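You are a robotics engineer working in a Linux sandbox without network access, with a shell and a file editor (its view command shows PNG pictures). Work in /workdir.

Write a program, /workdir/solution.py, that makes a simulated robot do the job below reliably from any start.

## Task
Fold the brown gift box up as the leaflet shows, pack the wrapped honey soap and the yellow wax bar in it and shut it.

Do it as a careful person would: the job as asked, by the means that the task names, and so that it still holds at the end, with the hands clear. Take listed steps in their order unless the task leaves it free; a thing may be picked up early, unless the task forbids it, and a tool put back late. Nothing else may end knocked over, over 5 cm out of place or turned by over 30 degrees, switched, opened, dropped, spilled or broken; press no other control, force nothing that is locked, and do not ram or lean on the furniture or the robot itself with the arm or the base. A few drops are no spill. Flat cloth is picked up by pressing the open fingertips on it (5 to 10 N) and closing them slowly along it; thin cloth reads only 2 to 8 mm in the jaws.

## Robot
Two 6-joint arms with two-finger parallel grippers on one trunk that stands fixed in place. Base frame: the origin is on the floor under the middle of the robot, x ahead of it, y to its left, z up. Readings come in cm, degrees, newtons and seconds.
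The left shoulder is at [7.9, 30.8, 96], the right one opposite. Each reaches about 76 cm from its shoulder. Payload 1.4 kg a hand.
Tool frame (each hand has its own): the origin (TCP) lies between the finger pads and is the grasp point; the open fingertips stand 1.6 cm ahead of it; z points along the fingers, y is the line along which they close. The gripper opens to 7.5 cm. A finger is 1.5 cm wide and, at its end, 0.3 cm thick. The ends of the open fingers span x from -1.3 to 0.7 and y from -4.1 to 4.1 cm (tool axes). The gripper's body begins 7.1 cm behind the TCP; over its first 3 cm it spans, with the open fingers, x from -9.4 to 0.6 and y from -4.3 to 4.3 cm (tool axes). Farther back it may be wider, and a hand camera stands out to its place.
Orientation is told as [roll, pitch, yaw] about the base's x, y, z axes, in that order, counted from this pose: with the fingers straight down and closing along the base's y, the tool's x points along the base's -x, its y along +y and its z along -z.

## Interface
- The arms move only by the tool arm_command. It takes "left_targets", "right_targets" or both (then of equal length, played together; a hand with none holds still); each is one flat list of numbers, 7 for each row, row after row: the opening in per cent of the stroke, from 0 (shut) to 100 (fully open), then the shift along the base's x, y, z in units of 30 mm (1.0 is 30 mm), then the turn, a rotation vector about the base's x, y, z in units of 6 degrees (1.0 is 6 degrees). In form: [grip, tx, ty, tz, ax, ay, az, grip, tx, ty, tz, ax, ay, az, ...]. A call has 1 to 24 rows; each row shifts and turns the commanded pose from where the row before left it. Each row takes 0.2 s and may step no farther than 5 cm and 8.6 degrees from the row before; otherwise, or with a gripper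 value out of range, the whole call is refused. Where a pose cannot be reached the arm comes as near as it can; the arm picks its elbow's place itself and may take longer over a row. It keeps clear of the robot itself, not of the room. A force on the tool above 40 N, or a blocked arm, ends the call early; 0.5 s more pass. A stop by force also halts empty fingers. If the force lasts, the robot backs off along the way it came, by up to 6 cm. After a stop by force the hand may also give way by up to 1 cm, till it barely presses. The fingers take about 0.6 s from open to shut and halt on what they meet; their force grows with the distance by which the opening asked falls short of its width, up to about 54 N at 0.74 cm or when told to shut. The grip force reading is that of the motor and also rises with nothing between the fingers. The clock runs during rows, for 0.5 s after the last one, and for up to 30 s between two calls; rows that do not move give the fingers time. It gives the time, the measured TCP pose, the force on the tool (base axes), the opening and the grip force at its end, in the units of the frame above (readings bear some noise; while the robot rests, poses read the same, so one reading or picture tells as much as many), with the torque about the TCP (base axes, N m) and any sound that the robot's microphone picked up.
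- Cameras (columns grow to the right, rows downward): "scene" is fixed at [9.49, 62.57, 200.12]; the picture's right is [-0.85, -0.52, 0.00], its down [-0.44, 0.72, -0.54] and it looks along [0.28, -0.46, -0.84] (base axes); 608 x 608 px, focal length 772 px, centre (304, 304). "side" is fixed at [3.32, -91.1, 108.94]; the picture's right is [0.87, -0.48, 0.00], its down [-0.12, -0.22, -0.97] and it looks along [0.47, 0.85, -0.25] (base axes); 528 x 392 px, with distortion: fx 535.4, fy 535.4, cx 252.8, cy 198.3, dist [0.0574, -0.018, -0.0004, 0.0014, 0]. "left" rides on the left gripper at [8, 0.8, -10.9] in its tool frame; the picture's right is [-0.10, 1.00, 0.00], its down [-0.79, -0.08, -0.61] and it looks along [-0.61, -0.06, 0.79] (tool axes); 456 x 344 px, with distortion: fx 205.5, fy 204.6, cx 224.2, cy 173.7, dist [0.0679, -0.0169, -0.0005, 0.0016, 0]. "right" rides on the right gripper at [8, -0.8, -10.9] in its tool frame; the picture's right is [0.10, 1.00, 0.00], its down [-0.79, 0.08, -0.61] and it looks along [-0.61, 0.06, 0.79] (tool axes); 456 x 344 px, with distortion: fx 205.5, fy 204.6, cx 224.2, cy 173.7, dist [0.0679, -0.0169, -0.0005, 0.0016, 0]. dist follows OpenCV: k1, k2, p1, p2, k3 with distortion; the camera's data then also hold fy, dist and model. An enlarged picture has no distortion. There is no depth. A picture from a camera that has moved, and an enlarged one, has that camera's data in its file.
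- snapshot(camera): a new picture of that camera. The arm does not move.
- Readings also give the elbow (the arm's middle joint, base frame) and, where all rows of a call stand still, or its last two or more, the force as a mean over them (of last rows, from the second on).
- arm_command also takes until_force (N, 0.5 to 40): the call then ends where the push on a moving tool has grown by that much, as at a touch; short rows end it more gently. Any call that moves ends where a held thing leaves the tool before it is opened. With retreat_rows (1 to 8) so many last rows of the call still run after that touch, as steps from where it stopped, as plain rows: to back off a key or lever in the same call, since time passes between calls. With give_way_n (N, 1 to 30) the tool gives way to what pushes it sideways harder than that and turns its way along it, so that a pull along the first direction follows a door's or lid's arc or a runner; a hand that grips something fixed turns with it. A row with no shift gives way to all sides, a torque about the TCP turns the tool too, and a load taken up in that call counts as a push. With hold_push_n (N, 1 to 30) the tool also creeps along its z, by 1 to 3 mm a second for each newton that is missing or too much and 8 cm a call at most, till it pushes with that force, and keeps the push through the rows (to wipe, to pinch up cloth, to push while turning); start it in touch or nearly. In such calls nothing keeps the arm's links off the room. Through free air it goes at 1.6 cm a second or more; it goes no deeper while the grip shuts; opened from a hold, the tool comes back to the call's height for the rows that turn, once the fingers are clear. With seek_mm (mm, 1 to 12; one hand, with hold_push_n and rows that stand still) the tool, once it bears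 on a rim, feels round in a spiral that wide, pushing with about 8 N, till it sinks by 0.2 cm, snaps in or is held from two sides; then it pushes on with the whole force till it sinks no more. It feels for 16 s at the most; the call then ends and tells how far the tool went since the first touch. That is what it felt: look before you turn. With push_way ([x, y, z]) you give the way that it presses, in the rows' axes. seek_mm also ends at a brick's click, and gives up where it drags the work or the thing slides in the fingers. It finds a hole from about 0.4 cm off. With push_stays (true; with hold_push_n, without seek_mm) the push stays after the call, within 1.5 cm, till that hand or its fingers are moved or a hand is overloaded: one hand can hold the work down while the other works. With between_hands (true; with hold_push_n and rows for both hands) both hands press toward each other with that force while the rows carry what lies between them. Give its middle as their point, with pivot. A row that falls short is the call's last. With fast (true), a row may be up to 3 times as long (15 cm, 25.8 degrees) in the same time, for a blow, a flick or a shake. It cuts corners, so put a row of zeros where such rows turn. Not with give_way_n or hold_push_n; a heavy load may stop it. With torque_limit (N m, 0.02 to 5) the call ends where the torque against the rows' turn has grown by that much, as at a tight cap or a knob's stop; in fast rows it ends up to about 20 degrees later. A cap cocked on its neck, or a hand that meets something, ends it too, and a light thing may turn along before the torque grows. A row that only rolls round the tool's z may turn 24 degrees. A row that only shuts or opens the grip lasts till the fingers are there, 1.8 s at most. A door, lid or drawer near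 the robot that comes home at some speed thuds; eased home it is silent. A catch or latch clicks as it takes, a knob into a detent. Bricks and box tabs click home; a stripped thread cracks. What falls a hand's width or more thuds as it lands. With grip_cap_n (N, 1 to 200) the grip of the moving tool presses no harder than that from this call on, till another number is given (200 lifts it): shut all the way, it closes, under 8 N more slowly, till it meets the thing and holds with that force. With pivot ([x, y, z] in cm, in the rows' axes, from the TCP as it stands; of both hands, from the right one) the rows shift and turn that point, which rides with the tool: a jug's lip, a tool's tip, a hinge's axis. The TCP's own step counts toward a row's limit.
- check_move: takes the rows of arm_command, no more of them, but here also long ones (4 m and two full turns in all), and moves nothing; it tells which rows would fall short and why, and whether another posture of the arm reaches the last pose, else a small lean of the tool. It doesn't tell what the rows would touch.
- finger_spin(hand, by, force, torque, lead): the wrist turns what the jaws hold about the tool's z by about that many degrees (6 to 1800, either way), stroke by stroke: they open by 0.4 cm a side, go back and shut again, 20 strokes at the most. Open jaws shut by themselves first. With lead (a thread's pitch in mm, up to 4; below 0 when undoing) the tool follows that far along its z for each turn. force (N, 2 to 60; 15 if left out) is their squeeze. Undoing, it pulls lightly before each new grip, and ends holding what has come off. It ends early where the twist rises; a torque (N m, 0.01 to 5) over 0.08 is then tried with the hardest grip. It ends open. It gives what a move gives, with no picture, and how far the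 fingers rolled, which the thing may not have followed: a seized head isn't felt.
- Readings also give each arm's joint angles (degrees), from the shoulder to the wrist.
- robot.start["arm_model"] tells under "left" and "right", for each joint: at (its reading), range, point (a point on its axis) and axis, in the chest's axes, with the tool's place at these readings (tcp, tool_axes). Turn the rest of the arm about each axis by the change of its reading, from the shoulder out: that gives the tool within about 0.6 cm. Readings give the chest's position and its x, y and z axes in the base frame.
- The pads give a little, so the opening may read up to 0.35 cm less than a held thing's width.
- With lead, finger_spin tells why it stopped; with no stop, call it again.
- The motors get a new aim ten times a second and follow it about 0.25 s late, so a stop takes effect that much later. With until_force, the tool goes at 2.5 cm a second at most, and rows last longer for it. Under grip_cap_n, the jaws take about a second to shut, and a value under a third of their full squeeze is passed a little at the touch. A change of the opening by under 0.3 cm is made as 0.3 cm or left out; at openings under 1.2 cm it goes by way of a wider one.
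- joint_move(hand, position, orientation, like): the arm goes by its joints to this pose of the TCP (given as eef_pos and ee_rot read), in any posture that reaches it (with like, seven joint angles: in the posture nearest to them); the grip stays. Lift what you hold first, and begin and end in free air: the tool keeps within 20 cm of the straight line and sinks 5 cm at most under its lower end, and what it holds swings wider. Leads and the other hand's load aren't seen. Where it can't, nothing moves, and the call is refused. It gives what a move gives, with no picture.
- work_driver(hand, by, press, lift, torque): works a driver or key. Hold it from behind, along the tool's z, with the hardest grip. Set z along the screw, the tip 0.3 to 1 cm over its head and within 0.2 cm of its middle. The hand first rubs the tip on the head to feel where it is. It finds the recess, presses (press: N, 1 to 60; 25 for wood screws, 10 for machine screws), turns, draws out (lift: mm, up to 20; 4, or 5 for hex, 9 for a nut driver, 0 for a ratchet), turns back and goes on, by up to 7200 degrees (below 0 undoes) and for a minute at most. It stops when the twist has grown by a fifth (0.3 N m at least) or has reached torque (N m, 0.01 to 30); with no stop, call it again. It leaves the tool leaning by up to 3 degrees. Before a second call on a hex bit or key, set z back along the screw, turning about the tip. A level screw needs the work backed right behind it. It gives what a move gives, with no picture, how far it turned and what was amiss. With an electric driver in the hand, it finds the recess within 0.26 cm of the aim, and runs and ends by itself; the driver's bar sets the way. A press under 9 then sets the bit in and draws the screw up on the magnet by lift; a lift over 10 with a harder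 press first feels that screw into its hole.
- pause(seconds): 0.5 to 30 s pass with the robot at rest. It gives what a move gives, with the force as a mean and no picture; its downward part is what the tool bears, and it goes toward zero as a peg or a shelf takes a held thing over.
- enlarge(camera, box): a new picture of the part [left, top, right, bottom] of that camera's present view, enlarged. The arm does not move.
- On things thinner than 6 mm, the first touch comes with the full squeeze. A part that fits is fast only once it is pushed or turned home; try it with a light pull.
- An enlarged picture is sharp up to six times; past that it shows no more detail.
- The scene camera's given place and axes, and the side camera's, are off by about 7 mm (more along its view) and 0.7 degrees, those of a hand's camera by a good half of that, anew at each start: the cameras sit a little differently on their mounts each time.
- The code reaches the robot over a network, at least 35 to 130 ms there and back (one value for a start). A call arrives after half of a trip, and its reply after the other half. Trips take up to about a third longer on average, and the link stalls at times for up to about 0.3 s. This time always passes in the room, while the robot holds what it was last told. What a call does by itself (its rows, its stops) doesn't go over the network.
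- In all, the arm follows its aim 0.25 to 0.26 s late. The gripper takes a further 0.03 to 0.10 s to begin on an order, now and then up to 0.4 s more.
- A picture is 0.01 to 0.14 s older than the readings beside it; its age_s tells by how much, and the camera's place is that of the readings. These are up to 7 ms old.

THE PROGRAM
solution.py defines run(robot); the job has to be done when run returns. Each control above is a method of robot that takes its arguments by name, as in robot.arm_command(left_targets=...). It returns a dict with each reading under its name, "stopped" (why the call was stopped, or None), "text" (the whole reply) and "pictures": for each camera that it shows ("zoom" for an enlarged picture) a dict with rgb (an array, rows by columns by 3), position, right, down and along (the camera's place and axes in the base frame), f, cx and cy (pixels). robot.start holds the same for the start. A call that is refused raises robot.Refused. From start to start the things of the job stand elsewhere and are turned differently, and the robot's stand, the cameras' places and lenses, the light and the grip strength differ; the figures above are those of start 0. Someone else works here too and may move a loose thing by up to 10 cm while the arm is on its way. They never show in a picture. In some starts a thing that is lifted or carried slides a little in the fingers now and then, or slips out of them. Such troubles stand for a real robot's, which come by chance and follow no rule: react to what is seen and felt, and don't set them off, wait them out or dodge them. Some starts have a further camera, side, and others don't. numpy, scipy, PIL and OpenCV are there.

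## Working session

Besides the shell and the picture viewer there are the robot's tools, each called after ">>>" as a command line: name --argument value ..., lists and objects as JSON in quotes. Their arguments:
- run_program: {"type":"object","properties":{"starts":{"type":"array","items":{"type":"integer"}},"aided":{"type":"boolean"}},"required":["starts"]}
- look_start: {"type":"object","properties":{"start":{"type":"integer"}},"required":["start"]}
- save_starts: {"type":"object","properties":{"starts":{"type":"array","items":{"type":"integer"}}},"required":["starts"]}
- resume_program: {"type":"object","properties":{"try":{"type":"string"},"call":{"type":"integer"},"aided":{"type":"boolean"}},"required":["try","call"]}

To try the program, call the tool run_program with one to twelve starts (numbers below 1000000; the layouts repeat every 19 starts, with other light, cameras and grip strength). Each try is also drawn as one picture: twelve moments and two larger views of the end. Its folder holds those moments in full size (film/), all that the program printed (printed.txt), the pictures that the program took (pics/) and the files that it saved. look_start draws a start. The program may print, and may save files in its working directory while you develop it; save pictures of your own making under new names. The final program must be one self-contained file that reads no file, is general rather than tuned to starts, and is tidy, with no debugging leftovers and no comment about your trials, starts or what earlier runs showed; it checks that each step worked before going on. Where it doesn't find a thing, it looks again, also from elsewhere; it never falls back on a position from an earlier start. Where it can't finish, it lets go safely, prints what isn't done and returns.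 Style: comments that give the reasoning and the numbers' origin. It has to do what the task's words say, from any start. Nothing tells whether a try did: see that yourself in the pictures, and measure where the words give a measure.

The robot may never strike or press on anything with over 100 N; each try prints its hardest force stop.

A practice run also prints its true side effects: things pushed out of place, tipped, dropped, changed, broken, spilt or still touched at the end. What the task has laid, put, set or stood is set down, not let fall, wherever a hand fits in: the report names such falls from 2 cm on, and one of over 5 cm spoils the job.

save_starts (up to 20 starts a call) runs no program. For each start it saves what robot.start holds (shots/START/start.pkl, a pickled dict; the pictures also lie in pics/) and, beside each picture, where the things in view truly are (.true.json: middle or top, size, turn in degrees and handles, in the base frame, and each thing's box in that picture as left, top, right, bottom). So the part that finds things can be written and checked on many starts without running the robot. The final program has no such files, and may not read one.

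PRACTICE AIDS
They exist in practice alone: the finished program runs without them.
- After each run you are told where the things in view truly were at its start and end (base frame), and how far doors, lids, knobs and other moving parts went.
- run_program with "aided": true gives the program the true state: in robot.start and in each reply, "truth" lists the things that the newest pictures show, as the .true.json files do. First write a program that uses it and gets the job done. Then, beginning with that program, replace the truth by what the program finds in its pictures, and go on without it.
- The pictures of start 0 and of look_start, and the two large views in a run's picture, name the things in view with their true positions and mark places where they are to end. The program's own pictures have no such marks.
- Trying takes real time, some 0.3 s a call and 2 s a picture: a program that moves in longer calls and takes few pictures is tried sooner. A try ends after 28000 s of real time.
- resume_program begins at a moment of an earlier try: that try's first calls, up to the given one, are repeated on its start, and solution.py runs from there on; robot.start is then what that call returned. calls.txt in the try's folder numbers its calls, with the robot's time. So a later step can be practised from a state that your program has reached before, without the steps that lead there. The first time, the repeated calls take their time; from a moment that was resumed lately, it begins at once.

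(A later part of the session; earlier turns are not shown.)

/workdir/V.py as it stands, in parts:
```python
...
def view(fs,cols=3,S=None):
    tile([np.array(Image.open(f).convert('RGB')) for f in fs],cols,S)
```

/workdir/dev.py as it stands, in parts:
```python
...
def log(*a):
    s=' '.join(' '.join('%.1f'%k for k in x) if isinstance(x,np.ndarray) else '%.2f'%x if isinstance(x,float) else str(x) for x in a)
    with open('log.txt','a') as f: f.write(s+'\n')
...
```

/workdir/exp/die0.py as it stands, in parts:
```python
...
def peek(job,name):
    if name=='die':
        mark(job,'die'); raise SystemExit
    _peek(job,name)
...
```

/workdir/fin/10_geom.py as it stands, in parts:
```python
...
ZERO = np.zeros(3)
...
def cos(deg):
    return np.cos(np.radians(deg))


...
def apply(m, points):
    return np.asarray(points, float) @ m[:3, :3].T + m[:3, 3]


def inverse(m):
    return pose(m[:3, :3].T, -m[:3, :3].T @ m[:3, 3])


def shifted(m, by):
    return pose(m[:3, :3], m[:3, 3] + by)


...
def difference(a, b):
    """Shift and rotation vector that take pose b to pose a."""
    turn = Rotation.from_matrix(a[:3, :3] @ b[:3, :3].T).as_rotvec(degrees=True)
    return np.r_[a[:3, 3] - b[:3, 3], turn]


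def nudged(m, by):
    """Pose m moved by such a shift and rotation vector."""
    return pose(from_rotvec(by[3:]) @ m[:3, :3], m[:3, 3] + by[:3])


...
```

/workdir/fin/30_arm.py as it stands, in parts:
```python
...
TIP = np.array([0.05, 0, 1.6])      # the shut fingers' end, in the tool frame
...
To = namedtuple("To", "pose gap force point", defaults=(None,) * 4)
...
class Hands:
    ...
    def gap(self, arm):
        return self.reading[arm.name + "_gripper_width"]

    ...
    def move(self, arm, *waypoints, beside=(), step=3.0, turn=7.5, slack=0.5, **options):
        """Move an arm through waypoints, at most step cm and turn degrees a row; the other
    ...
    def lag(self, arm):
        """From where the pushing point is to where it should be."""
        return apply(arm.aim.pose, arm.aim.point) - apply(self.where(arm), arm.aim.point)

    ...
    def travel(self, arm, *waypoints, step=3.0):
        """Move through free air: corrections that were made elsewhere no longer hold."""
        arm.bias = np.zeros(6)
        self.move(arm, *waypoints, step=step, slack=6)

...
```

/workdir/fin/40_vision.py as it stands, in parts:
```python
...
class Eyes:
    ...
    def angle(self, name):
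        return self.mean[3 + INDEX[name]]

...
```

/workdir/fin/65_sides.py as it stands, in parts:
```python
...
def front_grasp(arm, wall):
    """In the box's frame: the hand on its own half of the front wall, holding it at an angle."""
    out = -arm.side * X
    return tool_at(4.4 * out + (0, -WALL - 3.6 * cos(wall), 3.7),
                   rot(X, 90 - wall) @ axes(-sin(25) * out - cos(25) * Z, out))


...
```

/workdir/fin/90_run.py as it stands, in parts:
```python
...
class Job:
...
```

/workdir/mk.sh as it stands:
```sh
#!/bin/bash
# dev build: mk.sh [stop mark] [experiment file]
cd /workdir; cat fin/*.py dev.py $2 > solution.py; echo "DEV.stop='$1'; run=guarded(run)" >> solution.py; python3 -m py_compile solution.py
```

```bash
cd /workdir && cat fin/30_arm.py; sed -n 560,640p runs/114_start344/calls.txt | cut -c1-200; cat dev.py
```

```text
# ======================================================================================
# The arms. Their readings are off by up to 1.5 cm and 6 degrees and their joints are soft,
# so every move is planned in true poses and turned into commands through a model.
# ======================================================================================

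TIP = np.array([0.05, 0, 1.6])      # the shut fingers' end, in the tool frame
OPEN = 7.5                          # the jaws' widest gap

# Degrees per N m: the give of the motors' position loops (80 and 10 N m/rad), which the
# readings show, and that of the gears behind them, which they don't.
MOTOR_GIVE = np.degrees(1 / np.array([80, 80, 80, 10, 10, 10]))
GEAR_GIVE = np.array([0.095, 0.095, 0.095, 0.33, 0.33, 0.33])
FRICTION_LAG = np.array([0.06, 0.25, 0.12, 0.12, 0.2, 0.08])     # degrees that a joint trails

# An arm's 22 unknown errors and their spread: the joints' zeros, the mount of the arm and
# that of its camera (a shift and a turn each), and the sag of joints 2 to 5 per N m of
# their load. PLAY is what is left over at each joint from one pose to the next.
ARM_ERRORS = np.r_[np.zeros(18), 0.03, 0.04, 0.3, 0.35]
ARM_SPREAD = np.r_[1.5, 1.5, 1.5, 2, 2.5, 2.5, 0.6, 0.6, 0.6, 1.2, 1.2, 0.5,
                   0.6, 0.4, 0.4, 0.6, 0.6, 0.6, 0.05, 0.05, 0.1, 0.15]
PLAY = np.array([0.15, 0.12, 0.15, 0.25, 0.25, 0.25])

# One waypoint: the tool's true pose, the jaws' gap, the force to push with and the point of
# the tool that pushes. What is left out stays as it was.
To = namedtuple("To", "pose gap force point", defaults=(None,) * 4)
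# One row: the same, with the joints, the way each last moved, how far beyond them the motors
# are aimed, and the pose that is commanded for that.
Aim = namedtuple("Aim", "pose gap force point joints way lead command")


class Trouble(Exception):
    """A step did not go as planned."""


def tool_at(place, rotation, point=TIP):
    """The pose that puts a point of the tool at a place."""
    return pose(rotation, place - rotation @ point)


def block(xs, ys, zs):
    return np.array([(x, y, z) for x in xs for y in ys for z in zs], float)


def hand_parts(gap):
    """The hand as convex parts, with a margin: two fins, the body, the camera's stick."""
    fins = [np.r_[block((-0.8, 1), (s * (gap / 2 - 0.25), s * (gap / 2 + 0.5)), (1.9,)),
                  block((-7.3, 1), (s * (gap / 2 - 0.25), s * (gap / 2 + 2.4)), (-5.4, -7.6))]
            for s in (-1, 1)]
    return fins + [block((-9.9, 1), (-4.8, 4.8), (-5.4, -11)),
                   block((0, 10.5), (-2.5, 2.5), (-9.5, -14))]


class Arm:
    def __init__(self, start, name):
        self.name, self.side = name, 1 if name == "left" else -1
        model, chest = start["arm_model"][name], np.array(start["chest position"])
        self.used = [0, 1, 3, 4, 5, 6]      # the third of the seven readings is no joint
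        self.zero, self.limits, points, directions = (
            np.array(model[key], float)[self.used] for key in ("at", "range", "point", "axis"))
        self.points, self.directions = points + chest, unit(directions)
        self.tool = squared_up(model["tool_axes"], np.array(model["tcp"]) + chest)
        self.camera = inverse(self.read_pose(start)) @ camera_pose(start["pictures"][name])
        self.errors = ARM_ERRORS.copy()
        self.aim = Aim(None, OPEN, ZERO, TIP, None, None, None, None)
        self.halt(start)
        self.stopped = False    # since a stop, the commanded pose is known only roughly
        self.trail = []         # the poses through which a bar in the jaws has come

    def read_pose(self, reading):
        turn = Rotation.from_euler("xyz", reading[self.name + "_ee_rot"], degrees=True)
        return pose(turn.as_matrix() @ DOWN, reading[self.name + "_eef_pos"])

    def read_joints(self, reading):
        return np.array(reading[self.name + "_joint angles"])[self.used]

    def recount(self, reading):
        """In free air the command lies just the friction's lag beyond the reading."""
        self.aim = self.aim._replace(command=self.chain(self.read_joints(reading) + self.aim.lead)[0])

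    def halt(self, reading):
        """After a stop the robot counts on from where it stands."""
        self.aim = self.aim._replace(force=ZERO, point=TIP)
        self.aim = self.aim._replace(pose=self.true_pose(reading), joints=self.read_joints(reading),
                                     way=np.zeros(6), lead=np.zeros(6), command=self.read_pose(reading))
        self.bias = np.zeros(6)

    def chain(self, joints):
        """The tool's pose as the robot reckons it, and each joint's place and axis."""
        m, points, directions = np.eye(4), [], []
        for point, direction, turn in zip(self.points, self.directions, joints - self.zero):
            points.append(apply(m, point))
            directions.append(m[:3, :3] @ direction)
            m = m @ about(point, direction, turn)
        return m @ self.tool, np.array(points), np.array(directions)

    def jacobian(self, joints, point=ZERO):
        tool, points, directions = self.chain(joints)
        return np.r_[np.radians(np.cross(directions, apply(tool, point) - points)).T, directions.T]

    def torques(self, joints, force, point):
        return np.degrees(force @ self.jacobian(joints, point)[:3]) / 100

    def model(self, joints, errors):
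        """The tool's true pose at these joint readings, with nothing pushing on it."""
        tool, points, directions = self.chain(joints)
        # Rough masses (kg) of the links; the fitted sag takes up their error.
        centres = np.r_[(points[1:3] + points[2:4]) / 2, points[4:], [apply(tool, (-4.4, 0, -9))]]
        masses = np.triu(np.ones((4, 5))) * (1.4, 1, 0.45, 0.4, 0.7)
        levers = masses @ centres - masses.sum(axis=1)[:, None] * points[1:5]
        load = 0.098 * (levers[:, 0] * directions[1:5, 1] - levers[:, 1] * directions[1:5, 0])
        tool = self.chain(joints + errors[:6] + np.r_[0, errors[18:] * load, 0])[0]
        middle = pose(position=(35, 0, 80))
        return nudged(middle, errors[6:12]) @ inverse(middle) @ tool

    def locator(self, reading):
        """The tool's true pose at this reading, as a function of the arm's errors."""
        joints = self.read_joints(reading)
        rounding = inverse(self.chain(joints)[0]) @ self.read_pose(reading)
        joints = joints - GEAR_GIVE * self.torques(joints, self.aim.force, self.aim.point)
        return lambda errors: self.model(joints, errors) @ rounding

    def true_pose(self, reading):
        return self.locator(reading)(self.errors)

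    def solve(self, goal, joints, point=TIP):
        """Joints that bring the tool to a true pose, and by how much they miss (cm, degrees).
        At a joint's limit the turn gives way, not the point."""
        low, high = self.limits[:, 0] + 2, self.limits[:, 1] - 2
        weight = np.array([1, 1, 1, 0.02, 0.02, 0.02])
        for _ in range(25):
            now = self.model(joints, self.errors)
            miss = np.r_[apply(goal, point) - apply(now, point), difference(goal, now)[3:]]
            if np.abs(miss).max() < 0.03:
                break
            slope = self.jacobian(joints, point) * weight[:, None]
            for _ in range(3):
                step = np.linalg.solve(slope.T @ slope + 1e-6 * np.eye(6), slope.T @ (miss * weight))
                blocked = ((joints <= low) & (step < 0)) | ((joints >= high) & (step > 0))
                if not blocked.any():
                    break
                slope[:, blocked] = 0
            if np.abs(step).max() < 0.01:
                break
            joints = np.clip(joints + step * min(1, 15 / np.abs(step).max()), low, high)
        return joints, norm(miss[:3]), norm(miss[3:])

    def reaches(self, poses, lean=1):
        """The joints at each pose of a path, or None if one of them is out of reach."""
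        joints, path = np.array([-20 * self.side, 30, 80, 40, 80, -20 * self.side]), []
        for goal in poses:
            joints, miss, turn = self.solve(goal, joints)
            if miss > 0.1 or turn > lean:
                return None
            path.append(joints)
        return path

    def plan(self, waypoints, step, turn, slack):
        """Rows through the waypoints, which may be missed by slack cm. A force is made by
        aiming as far beyond the pose as the joints give under it."""
        rows, last = [], self.aim
        for to in waypoints:
            to = to if isinstance(to, To) else To(to)
            goal, gap, force, point = (old if new is None else new for new, old in zip(to, last))
            span = difference(goal, last.pose)
            count = int(max(norm(span[:3]) / step, norm(span[3:]) / turn,
                            norm(force - last.force) / 3) + 0.999) or 1
            first = last
            for share in np.arange(1, count + 1) / count:
                now, push = nudged(first.pose, share * span), first.force + share * (force - first.force)
                joints, miss, lean = self.solve(now, last.joints, point)
                if miss > slack or lean > 40:
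                    raise Trouble(f"the {self.name} hand cannot reach {np.round(now[:3, 3])}")
                way = np.clip(last.way + (joints - last.joints) / 0.3, -1, 1)
                lead = (self.bias + way * FRICTION_LAG
                        + (MOTOR_GIVE + GEAR_GIVE) * self.torques(joints, push, point))
                last = Aim(self.model(joints, self.errors) if max(miss, lean) > 0.1 else now,
                           first.gap + share * (gap - first.gap), push, point, joints, way, lead,
                           self.chain(np.clip(joints + lead, *self.limits.T))[0])
                rows.append(last)
        return rows


class Hands:
    """Moves both arms and keeps the newest readings."""

    def __init__(self, robot):
        self.robot, self.reading, self.clicks = robot, robot.start, 0
        self.left, self.right = self.arms = Arm(robot.start, "left"), Arm(robot.start, "right")

    def other(self, arm):
        return self.right if arm is self.left else self.left

    def call(self, control, **arguments):
        reply = getattr(self.robot, control)(**arguments)
        dev_call(self, control, reply)  #DEV
        if "left_eef_pos" in reply:
            self.reading = reply
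        self.clicks += sum(line.count("click") for line in re.findall(r"heard:.*", reply["text"]))
        return reply

    def where(self, arm):
        return arm.true_pose(self.reading)

    def gap(self, arm):
        return self.reading[arm.name + "_gripper_width"]

    def wait(self, seconds):
        self.call("pause", seconds=seconds)

    @staticmethod
    def row(gap, change):
        return [float(np.clip(100 * gap / OPEN, 0, 100)), *map(float, change / (3, 3, 3, 6, 6, 6))]

    def move(self, arm, *waypoints, beside=(), step=3.0, turn=7.5, slack=0.5, **options):
        """Move an arm through waypoints, at most step cm and turn degrees a row; the other
        arm goes through the waypoints beside at the same time."""
        plans = {arm: arm.plan(waypoints, step, turn, slack)}
        if beside:
            plans[self.other(arm)] = self.other(arm).plan(beside, step, turn, slack)
        count = max(map(len, plans.values()))
        plans = {a: rows + rows[-1:] * (count - len(rows)) for a, rows in plans.items()}
        at, hitches = 0, 0
        while at < count:
            targets, sent = {a.name + "_targets": [] for a in plans}, []
            before = [a.aim for a in self.arms]
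            while at < count and len(sent) < 24:
                changes = {a: difference(rows[at].command, a.aim.command) for a, rows in plans.items()}
                parts = 1 + int(max(max(norm(c[:3]) / 4.8, norm(c[3:]) / 8.4) for c in changes.values()))
                for a, change in changes.items():
                    a.aim = plans[a][at]._replace(command=nudged(a.aim.command, change / parts))
                    targets[a.name + "_targets"] += self.row(a.aim.gap, change / parts)
                sent.append((at, {a: a.aim for a in plans}))
                at += parts == 1
            try:
                reply = self.call("arm_command", **targets, **options)
            except self.robot.Refused as refusal:
                self.left.aim, self.right.aim = before
                raise Trouble(f"the move was refused: {refusal}")
            short = re.search(r"out of reach.*?row (\d+).*short by ([\d.]+) cm", reply["text"])
            if not (reply["stopped"] or short):
                continue
            # Card that touches both fingers counts as held, and ends the call when it slides
            # off them. That is no trouble, as it is with a bar.
            slid = not arm.trail and "left the tool" in reply["text"] and re.search(r"in row (\d+)", reply["text"])
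            hitches += 1
            self.left.stopped = self.right.stopped = True
            if hitches > 8 or (reply["stopped"] and not slid):
                for a in self.arms:
                    a.halt(reply)
                raise Trouble(f"the move was stopped: {reply['stopped'] or 'out of reach'}")
            # The call ended in that row, and the robot counts on from where it has got to.
            at, aims = sent[min(int((slid or short).group(1)), len(sent)) - 1]
            at += not slid
            for a in self.arms:
                a.aim = aims.get(a, a.aim)
                if slid:
                    plans.setdefault(a, [a.aim] * count)
                    a.aim = a.aim._replace(command=a.read_pose(reply))
                elif f"{a.name} hand out of reach" in reply["text"]:
                    a.recount(reply)
            if not slid and float(short.group(2)) > slack + 1:
                raise Trouble("the hands are in each other's way or too near the robot")

    def grip(self, arm, gap, force=200):
        """Open or shut the jaws, wait till they rest, and tell their gap."""
        for _ in range(3):
            before = self.gap(arm)
            self.move(arm, To(gap=gap), grip_cap_n=force)
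            if abs(self.gap(arm) - before) < 0.1 or abs(self.gap(arm) - gap) < 0.15:
                break
        return self.gap(arm)

    def lag(self, arm):
        """From where the pushing point is to where it should be."""
        return apply(arm.aim.pose, arm.aim.point) - apply(self.where(arm), arm.aim.point)

    def steer(self, arm, gain):
        """Make the next rows allow for a share of what the arm now lags behind."""
        miss = difference(arm.aim.pose, self.where(arm))
        arm.bias = arm.bias + gain * np.linalg.solve(arm.jacobian(arm.aim.joints), miss)

    def settle(self, arm, rounds=1):
        """In free air, take out the few millimetres by which friction stops the arm short."""
        for _ in range(rounds):
            if norm(self.lag(arm)) > 0.08:
                self.steer(arm, 1)
                self.move(arm, To())

    def push_along(self, arm, waypoints, each=2, step=0.6, gain=0.7):
        """Move against the card's resistance, correcting the lag on the way."""
        for i in range(0, len(waypoints), each):
            self.move(arm, *waypoints[i:i + each], step=step)
            dev_lag(self, arm)  #DEV
            self.steer(arm, gain)

    def travel(self, arm, *waypoints, step=3.0):
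        """Move through free air: corrections that were made elsewhere no longer hold."""
        arm.bias = np.zeros(6)
        self.move(arm, *waypoints, step=step, slack=6)

    def can_follow(self, arm, poses, lean=1):
        """Are these poses in reach one after the other, and clear of the robot itself?"""
        path = arm.reaches(poses, lean)
        if path is None:
            return False
        rows, last = [], arm.aim.command
        for joints in path:
            command = arm.chain(joints)[0]
            rows += self.row(arm.aim.gap, difference(command, last))
            last = command
        return "short" not in self.call("check_move", **{arm.name + "_targets": rows})["text"]


560 962.8 s arm_command
561 963.9 s arm_command
562 965.3 s arm_command
563 966.5 s arm_command
564 967.7 s arm_command
565 968.9 s arm_command
566 970.0 s arm_command
567 971.2 s arm_command
568 972.4 s arm_command
569 973.5 s arm_command
570 974.7 s arm_command
571 995.5 s pause
572 998.7 s arm_command
573 1000.1 s arm_command
574 1002.9 s arm_command
575 1003.9 s arm_command
576 1005.9 s arm_command
577 1007.0 s arm_command
578 1009.1 s arm_command
579 1012.0 s arm_command
580 1012.2 s enlarge
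581 1012.6 s enlarge
582 1012.9 s enlarge
583 1017.6 s arm_command
584 1019.4 s arm_command
585 1020.3 s arm_command
586 1021.5 s arm_command
587 1022.7 s arm_command
588 1023.6 s arm_command
589 1025.6 s arm_command
590 1025.9 s enlarge
591 1026.2 s enlarge
592 1026.6 s enlarge
593 1031.0 s arm_command
594 1032.2 s arm_command
595 1033.4 s arm_command
596 1034.5 s arm_command
597 1035.7 s arm_command
598 1036.9 s arm_command
599 1038.2 s arm_command
600 1039.4 s arm_command
601 1040.6 s arm_command
602 1061.3 s pause
603 1064.5 s arm_command
604 1065.9 s arm_command
605 1068.7 s arm_command
606 1069.6 s arm_command
607 1071.4 s arm_command
608 1072.6 s arm_command
609 1074.5 s arm_command
610 1077.7 s arm_command
611 1078.0 s enlarge
612 1078.3 s enlarge
613 1078.6 s enlarge
614 1083.2 s arm_command
615 1085.0 s arm_command
616 1086.2 s arm_command
617 1087.6 s arm_command
618 1088.8 s arm_command
619 1089.1 s enlarge
620 1089.4 s enlarge
621 1089.8 s enlarge
622 1091.1 s arm_command
623 1092.1 s arm_command
624 1093.4 s arm_command
625 1097.2 s arm_command
626 1100.0 s arm_command
627 1101.0 s arm_command
628 1102.0 s arm_command
629 1102.2 s enlarge
630 1102.6 s enlarge
631 1102.9 s enlarge
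632 1105.0 s arm_command
633 1106.0 s arm_command
634 1109.6 s arm_command
635 1111.5 s arm_command
636 1112.6 s arm_command
637 1114.1 s arm_command
638 1115.3 s arm_command
639 1115.5 s enlarge
640 1115.8 s enlarge
import pickle, time, traceback, types, sys
def log(*a):
    s=' '.join(' '.join('%.1f'%k for k in x) if isinstance(x,np.ndarray) else '%.2f'%x if isinstance(x,float) else str(x) for x in a)
    with open('log.txt','a') as f: f.write(s+'\n')
DEV=types.SimpleNamespace(n=0,k=0,eyes=None,truth=np.zeros(20),bars={},t0=time.process_time())
TN={'front wall':'front','back wall':'back','lid':'lid','tuck flap':'tuck'}
for s_ in ('left ','right '): TN.update({s_+a:s_+b for a,b in (('front ear','front ear'),('back ear','back ear'),('outer wall','outer'),('wall top','top'),('inner wall','inner'),('lid wing','wing'))})
SHORT={n:(n if ' ' not in n else n[0].upper()+''.join(w[:2] for w in n.split()[1:])) for n in PANELS}
def truth_shape(tr,shape):
    seen=set()
    for t in tr or []:
        if t['name']=='brown gift box': shape[:3]=*t['centre'][:2],t['yaw']; shape[3]=t['tilt']; seen.add('box')
        elif t['name'][15:] in TN and 'now' in t: shape[3+INDEX[TN[t['name'][15:]]]]=t['now']; seen.add(TN[t['name'][15:]])
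        elif t['name'][0] in 'wy': DEV.bars[t['name']]=np.array([*t['centre'],t['yaw'],t['tilt']])
    return seen
def dev_call(h,control,r):
    DEV.n+=1
    if control in('arm_command','pause'):
        extra=[l for l in r['text'].split('\n') if not l.startswith(('t:','left_','right_','chest','left joints','right joints','stops so far','truth'))]
        if extra: log('  >>',DEV.n,' | '.join(extra)[:200])
def dev_lag(h,a):
    B=DEV.eyes.box; l=B[:3,:3].T@h.lag(a)
    if norm(l)>.7: log('  lag',DEV.n,a.name[0],apply(inverse(B),apply(a.aim.pose,a.aim.point)),'|',l)
def draw(p,shape,label=''):
    im=p.rgb.copy(); im[p.clear==0]=im[p.clear==0]//4*3+np.array([0,0,40],np.uint8); o=p.outline(panel_frames(shape)); m=np.abs(p.crossings(o,.35))<.35
    for q,f,k in zip(p.pixels(o.point),o.free,m): cv2.circle(im,(int(round(q[0])),int(round(q[1]))),1,(0,255,0) if k and f else (0,255,255) if k else (255,0,0) if f else (255,0,255),-1)
    cv2.putText(im,label,(3,16),0,.55,(255,255,0),2); return im
def keep(name,im): cv2.imwrite('%s.jpg'%name,im[...,::-1],[cv2.IMWRITE_JPEG_QUALITY,85])
def row_of(ims): return np.hstack([cv2.resize(i,(int(i.shape[1]*347/i.shape[0]),347),interpolation=cv2.INTER_AREA) for i in ims])
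def dev_fit(eyes,pictures,mean,cov,found,folds):
    DEV.eyes=eyes; DEV.k+=1; seen=set()
    for p in pictures: seen|=truth_shape(p.truth,DEV.truth)
    t=DEV.truth; s='fit%d c%d %s q%.2f/%d box %.1f %.1f %.0f'%(DEV.k,DEV.n,''.join(p.camera[0] for p in pictures),found.mean() if len(found) else 0,len(found),mean[0],mean[1],wrap(mean[2]))
    if 'box' in seen: s+=' (err %.1f %.1f %.0f%s)'%(mean[0]-t[0],mean[1]-t[1],wrap(mean[2]-t[2]),' tilt %d'%t[3] if t[3] else '')
    for n,i in INDEX.items():
        if n in folds or abs(mean[3+i]-eyes.mean[3+i])>5 or (n in seen and abs(mean[3+i]-t[3+i])>5): s+=' %s=%.0f'%(SHORT[n],mean[3+i])+('[%.0f]'%t[3+i] if n in seen else '')
    if len(pictures)==1 and not folds and 'box' in seen and len(found) and found.mean()>.8 and norm(mean[:2]-eyes.mean[:2])<.5 and np.max(eyes.sway)==0: return
    log(s); keep('fit%03d'%DEV.k,row_of([draw(p,mean[:20],'%d %s'%(DEV.k,p.camera)) for p in pictures]))
def peek(job,name):
    ps=[job.eyes.shoot(c) for c in ('left','right','scene')]; seen=set()
    for p in ps: seen|=truth_shape(p.truth,DEV.truth)
    keep('peek%04d_%s'%(DEV.n,name),row_of([p.rgb for p in ps])); t=DEV.truth
    log('PEEK',name,DEV.n,t[:4],' '.join('%s=%.0f'%(SHORT[n],t[3+i]) for n,i in INDEX.items() if n in seen and abs(t[3+i])>2))
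NOPIC=None
class _P(pickle.Pickler):
    def persistent_id(s,o):
        if isinstance(o,Picture): return 'class NOPIC'
        if type(o).__name__=='Robot' or getattr(o,'is_robot',0) is True: return 'robot'
        if isinstance(o,(type,types.FunctionType)) and globals().get(o.__name__) is o: return 'class '+o.__name__
def mark(job,name):
    with open('state_%s.pkl'%name,'wb') as f: _P(f).dump((job,DEV.n,DEV.k,DEV.truth))
    r=job.hands.reading; np.savetxt('state_%s.key'%name,[r['t'],*r['left_joint angles'],*r['right_joint angles']])
    log('MARK',name,'call',DEV.n,'t',job.hands.reading['t'],'cpu %.0f'%(time.process_time()-DEV.t0))
def restore(robot,path):
    class U(pickle.Unpickler):
        def persistent_load(s,i): return robot if i=='robot' else globals()[i[6:]]
    job,DEV.n,DEV.k,DEV.truth=U(open('/workdir/runs/'+path,'rb')).load(); DEV.eyes=job.eyes; return job
def guarded(f):
    def run(robot):
        try: f(robot)
        except Exception: log(traceback.format_exc()[-900:])
        log('END calls',DEV.n,'cpu %.0f'%(time.process_time()-DEV.t0))
    return run
def dev_bar(bar,pictures,M,q):
    for p in pictures: truth_shape(p.truth,DEV.truth)
    t=DEV.bars.get('wrapped honey soap' if bar.name=='soap' else 'yellow wax bar'); DEV.k+=1
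    s='bar%d c%d %s %s q%.2f at %.1f %.1f %.1f %.0f'%(DEV.k,DEV.n,bar.name[:4],''.join(p.camera[0] for p in pictures),q,M[0,3],M[1,3],M[2,3]-TABLE,yaw_of(M))
    if t is not None: s+=' (err %.1f %.1f %.1f %.0f%s)'%(*(M[:3,3]-t[:3]),wrap(yaw_of(M)-t[3],180),' tilt %d'%t[4] if t[4] else '')
    log(s); ims=[]
    for p in pictures:
        Q=p.pixels(apply(M,np.r_[block(np.linspace(-1,1,9),(-1,1),(-1,1)),block((-1,1),np.linspace(-1,1,7),(-1,1))]*bar.size/2)); c=Q.mean(0); r=max(np.abs(Q-c).max()*1.6,10); k=100/r
        im=cv2.warpAffine(p.rgb,np.array([[k,0,100-k*c[0]],[0,k,100-k*c[1]]]),(200,200))
        for x in (Q-c)*k+100: cv2.circle(im,(int(x[0]),int(x[1])),1,(0,0,255),-1)
        ims.append(im)
    keep('bar%03d'%DEV.k,np.hstack(ims))
MARKS='A back front B earsR ears right tray packed wingR wings tuck shut'.split()
DEV.step=-1; DEV.skip=-1; DEV.stop=None
def resumed(job,robot,plain=Job.__init__):
    import glob
    if robot.start['t']<1: plain(job,robot); DEV.eyes=job.eyes; return
    p=np.array(robot.start['left_joint angles']+robot.start['right_joint angles'])
    for f in sorted(glob.glob('/workdir/runs/*/state_*.key'))[::-1]:
        k=np.loadtxt(f)
        if abs(k[0]-robot.start['t'])<5 and np.abs(k[1:]-p).max()<.5:
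            old=restore(robot,f[14:-4]+'.pkl'); DEV.skip=MARKS.index(f.split('_')[-1][:-4])
            vars(job).update({**vars(old),'laid_in':dict(getattr(old,'laid_in',{}) or {})})
            for a in old.hands.arms: vars(a).setdefault('trail',[]); vars(a).setdefault('stopped',False)
            return
Job.__init__=resumed
def skip_step():
    DEV.step+=1; return DEV.step<=DEV.skip
def end_step(job):
    if MARKS[DEV.step]=='shut': job.hands.wait(10); peek(job,'end')
    mark(job,MARKS[DEV.step]); return MARKS[DEV.step]==DEV.stop
def dev_mishap(job,e):
    log('MISHAP',DEV.n,str(e) if isinstance(e,Trouble) else traceback.format_exc()[-700:]); peek(job,'mishap')
def dev_find(bar,pictures,shape,within):
    for p in pictures: truth_shape(p.truth,DEV.truth)
    t=DEV.bars.get('wrapped honey soap' if bar.name=='soap' else 'yellow wax bar')
    ps=[dict(camera=p.camera,n=p.n,eye=p.eye,f=p.f,cx=p.centre[0],cy=p.centre[1],cloth=DEV.eyes.cloth[p.camera],clear=cv2.imencode('.png',p.clear)[1]) for p in pictures]
    DEV.k+=1; pickle.dump(dict(name=bar.name,pose=bar.pose,within=within,shape=shape.copy(),t=t,pics=ps,table=vars(bar.table),n=DEV.n),open('find%03d.pkl'%DEV.k,'wb'))
def adopt(robot,path):
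    job=restore(robot,path); job.hands.reading=robot.start; return job
def angles_now(job,name,names):
    ps=[job.eyes.shoot(c) for c in ('left','right','scene')]
    for p in ps: truth_shape(p.truth,DEV.truth)
    keep('peek%04d_%s'%(DEV.n,name),row_of([p.rgb for p in ps])); log('PEEK',name,DEV.n,DEV.truth[:4],[round(DEV.truth[3+INDEX[n]]) for n in names],'clicks',job.hands.clicks)
```

```bash
cd /workdir && ls runs/114_start344/peek* ; python - <<'E'
from V import view
import glob
view(sorted(glob.glob('runs/114_start344/peek*mishap.jpg'))[:3]+['runs/114_start344/fit110.jpg'],1)
E
grep -n "def pinch" -A16 fin/*.py
```

```text
runs/114_start344/peek0208_b140.jpg
runs/114_start344/peek0241_f140.jpg
runs/114_start344/peek0370_die.jpg
runs/114_start344/peek0427_die.jpg
runs/114_start344/peek0621_mishap.jpg
runs/114_start344/peek0641_mishap.jpg
runs/114_start344/peek0661_mishap.jpg
runs/114_start344/peek0682_mishap.jpg
runs/114_start344/peek0703_mishap.jpg
runs/114_start344/peek0724_mishap.jpg
runs/114_start344/peek0745_mishap.jpg
fin/60_walls.py:186:def pinch(hands, arm, force):
fin/60_walls.py-187-    """Shut the jaws on one layer of card."""
fin/60_walls.py-188-    if not 0.05 < hands.grip(arm, 0, force) < 0.6:
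fin/60_walls.py-189-        raise Trouble("the fingers missed the card")
fin/60_walls.py-190-
fin/60_walls.py-191-
fin/60_walls.py-192-def turn_box(job):
fin/60_walls.py-193-    """Only the hand on the lid's side has enough turn left in its wrist for this."""
fin/60_walls.py-194-    hands, eyes, arm = job.hands, job.eyes, lid_and_front_arms(job)[0]
fin/60_walls.py-195-    if abs(wrap(yaw_of(eyes.box) - yaw_of(job.place))) < 25:
fin/60_walls.py-196-        return put_back(job)
fin/60_walls.py-197-    over = front_crease(job).pose(3.5 * cos(eyes.angle("front")), 3.5, 0, 3)
fin/60_walls.py-198-    if norm(difference(over, arm.aim.pose)[:2]) > 15:       # from the side, the way leads over the lid
fin/60_walls.py-199-        hands.travel(arm, shifted(arm.aim.pose, 8 * Z), To(shifted(over, 23 * Z), 4))
fin/60_walls.py-200-    hands.travel(arm, To(shifted(over, 6.5 * Z), 4, ZERO, TIP), over, step=1.5)
fin/60_walls.py-201-    pinch(hands, arm, 20)
fin/60_walls.py-202-    slide_box(job, arm, inverse(eyes.box) @ over)
```

View /workdir/pics/sheet.png

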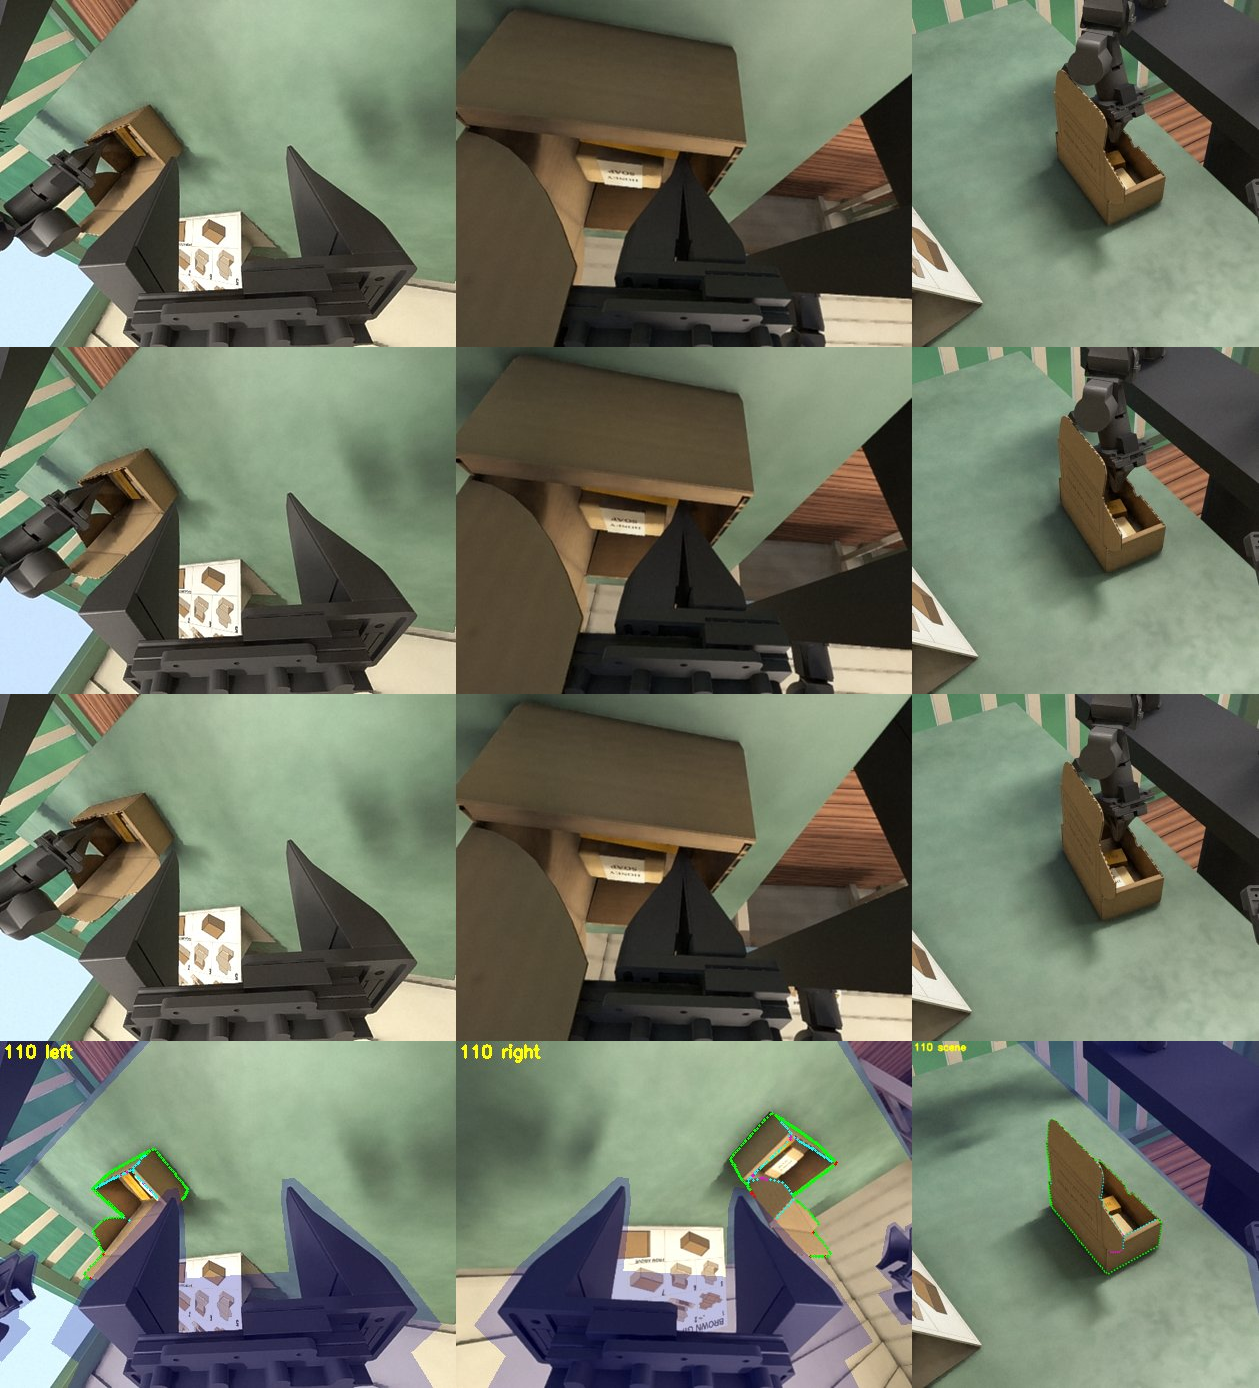

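```bash
cd /workdir && grep -n "ASIDE\|def hand_pose" -A1 fin/40_vision.py fin/50_survey.py fin/55_arrange.py | head -40; ls exp | tail -3; cat > exp/w344.py <<'E'

def run(robot):
    job = Job(robot)
    hands, eyes, arm = job.hands, job.eyes, job.hands.right
    grasp = front_grasp(arm, 90)
    seen = eyes.box @ shifted(grasp, -1.8 * cos(eyes.angle("front")) * Y)
    def pk(n):
        peek(job, n); log(n, 'aim', apply(inverse(eyes.box), apply(arm.aim.pose, TIP)), 'lag', hands.lag(arm), 'F', np.array(hands.reading['right_contact_force']), hands.gap(arm))
    pk('start')
    a, b = arm.aim.pose, shifted(seen, 7 * Z)
    for s in (0.5, 0.7, 0.85, 1):
        hands.travel(arm, To(nudged(a, s * difference(b, a)), 4, ZERO, TIP), step=2.5); pk('s%d' % (100 * s))
    for h in (5, 3.5, 2, 0):
        hands.move(arm, shifted(seen, h * Z), step=1.5); pk('h%d' % (10 * h))
    log(arm.errors)
E
./mk.sh x exp/w344.py
```

```text
fin/50_survey.py:8:ASIDE = (34, 36, 19, 25, 0, 25)
fin/50_survey.py-9-SURVEY = ((34, 14, 17, 10, 10, 45), (36, 5, 14, 20, 0, 0), (33, 3, 12, 5, -5, -40),
--
fin/50_survey.py:22:def hand_pose(arm, x, y, height, *lean):
fin/50_survey.py-23-    return tool_at(np.array([x, arm.side * y, TABLE + height]), leaning(arm, *lean))
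--
fin/50_survey.py:29:        hands.travel(arm, To(hand_pose(arm, *ASIDE), OPEN, ZERO, TIP))
fin/50_survey.py-30-        if arm.stopped:
ops.py
shift.py
tb.py
```

>>> resume_program --try "114_start344" --call 613 --aided true

```text
start 344: the program ran to its end; ended at 1090 s after 35 calls; force stops 0; side effects: none; picture: runs/115_start344/film.png
truly, at the start (base frame, cm): brown gift box middle [37.4, -2.8, 74.1], turned -103.0 degrees; wrapped honey soap middle [39.5, 24.8, 75.0], turned -9.0 degrees; brown gift box inside top [37.8, -2.9, 74.3], turned -103.0 degrees; yellow wax bar middle [48.8, -34.9, 74.8], turned 13.0 degrees; brown gift box left front ear middle [31.7, 10.2, 74.1], turned to -0.0 degrees (shut 90.0, open 0.0); brown gift box right inner wall middle [33.2, -21.7, 74.1], turned to 0.0 degrees (shut 90.0, open 0.0); brown gift box right wall top middle [33.9, -18.4, 74.1], turned to 0.0 degrees (shut 90.0, open 0.0); brown gift box left outer wall middle [40.2, 9.4, 74.1], turned to -0.0 degrees (shut 90.0, open 0.0); brown gift box right outer wall middle [34.7, -15.0, 74.1], turned to -0.0 degrees (shut 90.0, open 0.0); brown gift box left wall top middle [40.9, 12.8, 74.1], turned to 0.0 degrees (shut 90.0, open 0.0); brown gift box right back ear middle [43.1, -15.7, 74.1], turned to 0.0 degrees (shut 90.0, open 0.0); brown gift box left inner wall middle [41.7, 16.2, 74.1], turned to 0.0 degrees (shut 90.0, open 0.0); brown gift box front wall middle [29.1, -0.9, 74.1], turned to 0.0 degrees (shut 90.0, open 0.0); brown gift box right front ear middle [26.7, -12.0, 74.1], turned to -0.0 degrees (shut 90.0, open 0.0); brown gift box left back ear middle [48.1, 6.5, 74.1], turned to 0.0 degrees (shut 90.0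, open 0.0); brown gift box right lid wing middle [51.7, -16.8, 74.1], turned to 0.0 degrees (shut 90.0, open 0.0)
truly, at the end (base frame, cm): brown gift box middle [39.0, 0.5, 74.1], turned -89.0 degrees; wrapped honey soap middle [40.1, 3.7, 75.3], turned -1.0 degrees; brown gift box inside top [39.4, 0.5, 74.3], turned -89.0 degrees; yellow wax bar middle [38.7, -2.0, 75.1], turned -7.0 degrees; brown gift box front wall middle [33.6, 0.4, 77.3], turned to 89.7 degrees (shut 90.0, open 0.0); brown gift box right wall top middle [39.2, -8.5, 80.5], turned to 81.2 degrees (shut 90.0, open 0.0); brown gift box right inner wall middle [39.2, -8.1, 77.5], turned to 98.0 degrees (shut 90.0, open 0.0); brown gift box right front ear middle [36.2, -8.6, 77.2], turned to 89.5 degrees (shut 90.0, open 0.0); brown gift box right lid wing middle [42.6, -7.1, 85.8], turned to 103.5 degrees (shut 90.0, open 0.0); brown gift box right outer wall middle [39.2, -8.8, 77.3], turned to 89.6 degrees (shut 90.0, open 0.0); brown gift box lid middle [44.7, 0.6, 85.7], turned to -1.5 degrees (shut 90.0, open 0.0); brown gift box back wall middle [44.5, 0.6, 77.3], turned to 89.4 degrees (shut 90.0, open 0.0); brown gift box right back ear middle [42.3, -8.4, 77.2], turned to 89.5 degrees (shut 90.0, open 0.0); brown gift box left wall top middle [38.9, 9.5, 80.5], turned to 82.6 degrees (shut 90.0, open 0.0); brown gift box left inner wall middle [38.9, 9.1, 77.4], turned to 96.7 degrees (shut 90.0, open 0.0); brown gift box left front ear middle [35.8, 9.5, 77.2], turned to 89.5 degrees (shut 90.0, open 0.0)
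truly, parts that move: brown gift box left front ear turns from 90 (shut) to 0 (open) degrees: -0 at the start, -8.1 to 145.1 on the way, 89.5 at the end; brown gift box right inner wall turns from 90 (shut) to 0 (open) degrees: 0 at the start, -0.1 to 111.7 on the way, 98 at the end; brown gift box right wall top turns from 90 (shut) to 0 (open) degrees: 0 at the start, -0.2 to 99 on the way, 81.2 at the end; brown gift box left outer wall turns from 90 (shut) to 0 (open) degrees: -0 at the start, -0 to 90.4 on the way, 89.6 at the end; brown gift box right outer wall turns from 90 (shut) to 0 (open) degrees: -0 at the start, -0 to 90.4 on the way, 89.6 at the end; brown gift box left wall top turns from 90 (shut) to 0 (open) degrees: 0 at the start, 0 to 99 on the way, 82.6 at the end; brown gift box right back ear turns from 90 (shut) to 0 (open) degrees: 0 at the start, -25.2 to 141.3 on the way, 89.5 at the end; brown gift box left inner wall turns from 90 (shut) to 0 (open) degrees: 0 at the start, 0 to 99.6 on the way, 96.7 at the end
```

```bash
cd /workdir && cat runs/115_start344/log.txt; python - <<'E'
from V import view
import glob
view(sorted(glob.glob('runs/115_start344/peek*.jpg'))[3:],1)
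E
```

```text
PEEK start 616 39.0 0.5 -89.0 0.0 Rfrea=90 Rbaea=90 Rou=90 Rto=81 Rin=98 Rwi=104 Lfrea=90 Lbaea=90 Lou=90 Lto=83 Lin=97
start aim 36.2 -4.8 19.0 lag -3.0 -2.5 -3.0 F -0.3 0.1 0.7 7.50
PEEK s50 620 39.0 0.5 -89.0 0.0 front=90 back=89 tuck=10 Rfrea=90 Rbaea=90 Rou=90 Rto=81 Rin=98 Rwi=104 Lto=83
s50 aim 20.3 -5.1 14.8 lag -3.1 -2.6 -3.0 F 5.4 -0.9 1.6 3.99
PEEK s70 624 39.0 0.5 -89.0 0.0 front=90 back=89 tuck=10 Rfrea=90 Rbaea=90 Rou=90 Rto=81 Rin=98 Rwi=104 Lto=83
s70 aim 13.9 -5.2 13.2 lag -3.1 -2.5 -3.0 F -2.0 -0.1 0.1 3.99
PEEK s85 628 39.0 0.5 -89.0 0.0 front=90 back=89 tuck=10 Rfrea=90 Rbaea=90 Rou=90 Rto=81 Rin=98 Rwi=104 Lto=83
s85 aim 9.2 -5.3 11.9 lag -3.0 -2.6 -2.9 F 1.7 0.2 0.2 3.99
PEEK s100 632 39.0 0.5 -89.0 0.0 front=90 back=89 tuck=10 Rfrea=90 Rbaea=90 Rou=90 Rto=81 Rin=98 Rwi=104 Lto=83
s100 aim 4.4 -5.4 10.7 lag -3.1 -2.7 -3.1 F 3.8 3.6 0.9 3.99
PEEK h50 636 39.0 0.5 -89.0 0.0 front=90 back=89 tuck=10 Rfrea=90 Rbaea=90 Rou=90 Rto=81 Rin=98 Rwi=104 Lto=83 Lin=97
h50 aim 4.4 -5.4 8.7 lag -3.2 -2.7 -3.2 F -2.4 -2.3 -0.1 3.99
PEEK h35 640 39.0 0.5 -89.0 0.0 front=90 back=89 tuck=10 Rfrea=90 Rbaea=90 Rou=90 Rto=81 Rin=98 Rwi=104 Lto=83 Lin=97
h35 aim 4.4 -5.4 7.2 lag -3.3 -2.6 -3.1 F 0.1 -0.1 3.4 3.99
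PEEK h20 644 39.0 0.5 -89.0 0.0 front=90 back=89 tuck=10 Rfrea=90 Rbaea=90 Rou=90 Rto=81 Rin=98 Rwi=104 Lto=83 Lin=97
h20 aim 4.4 -5.4 5.7 lag -3.1 -2.6 -3.1 F -0.5 0.1 1.6 3.99
PEEK h0 648 39.0 0.5 -89.0 0.0 front=90 back=89 Rfrea=90 Rbaea=90 Rou=90 Rto=81 Rin=98 Rwi=104 Lfrea=90 Lto=83 Lin=97
h0 aim 4.4 -5.4 3.7 lag -3.1 -2.7 -3.2 F -0.6 -0.5 1.0 3.99
-0.5 0.4 -0.4 0.5 -1.0 1.2 -0.6 -0.7 0.4 0.1 -0.9 -0.0 -0.1 -0.0 0.3 -0.1 0.1 0.0 0.0 0.0 0.3 0.4
END calls 648 cpu 1
```

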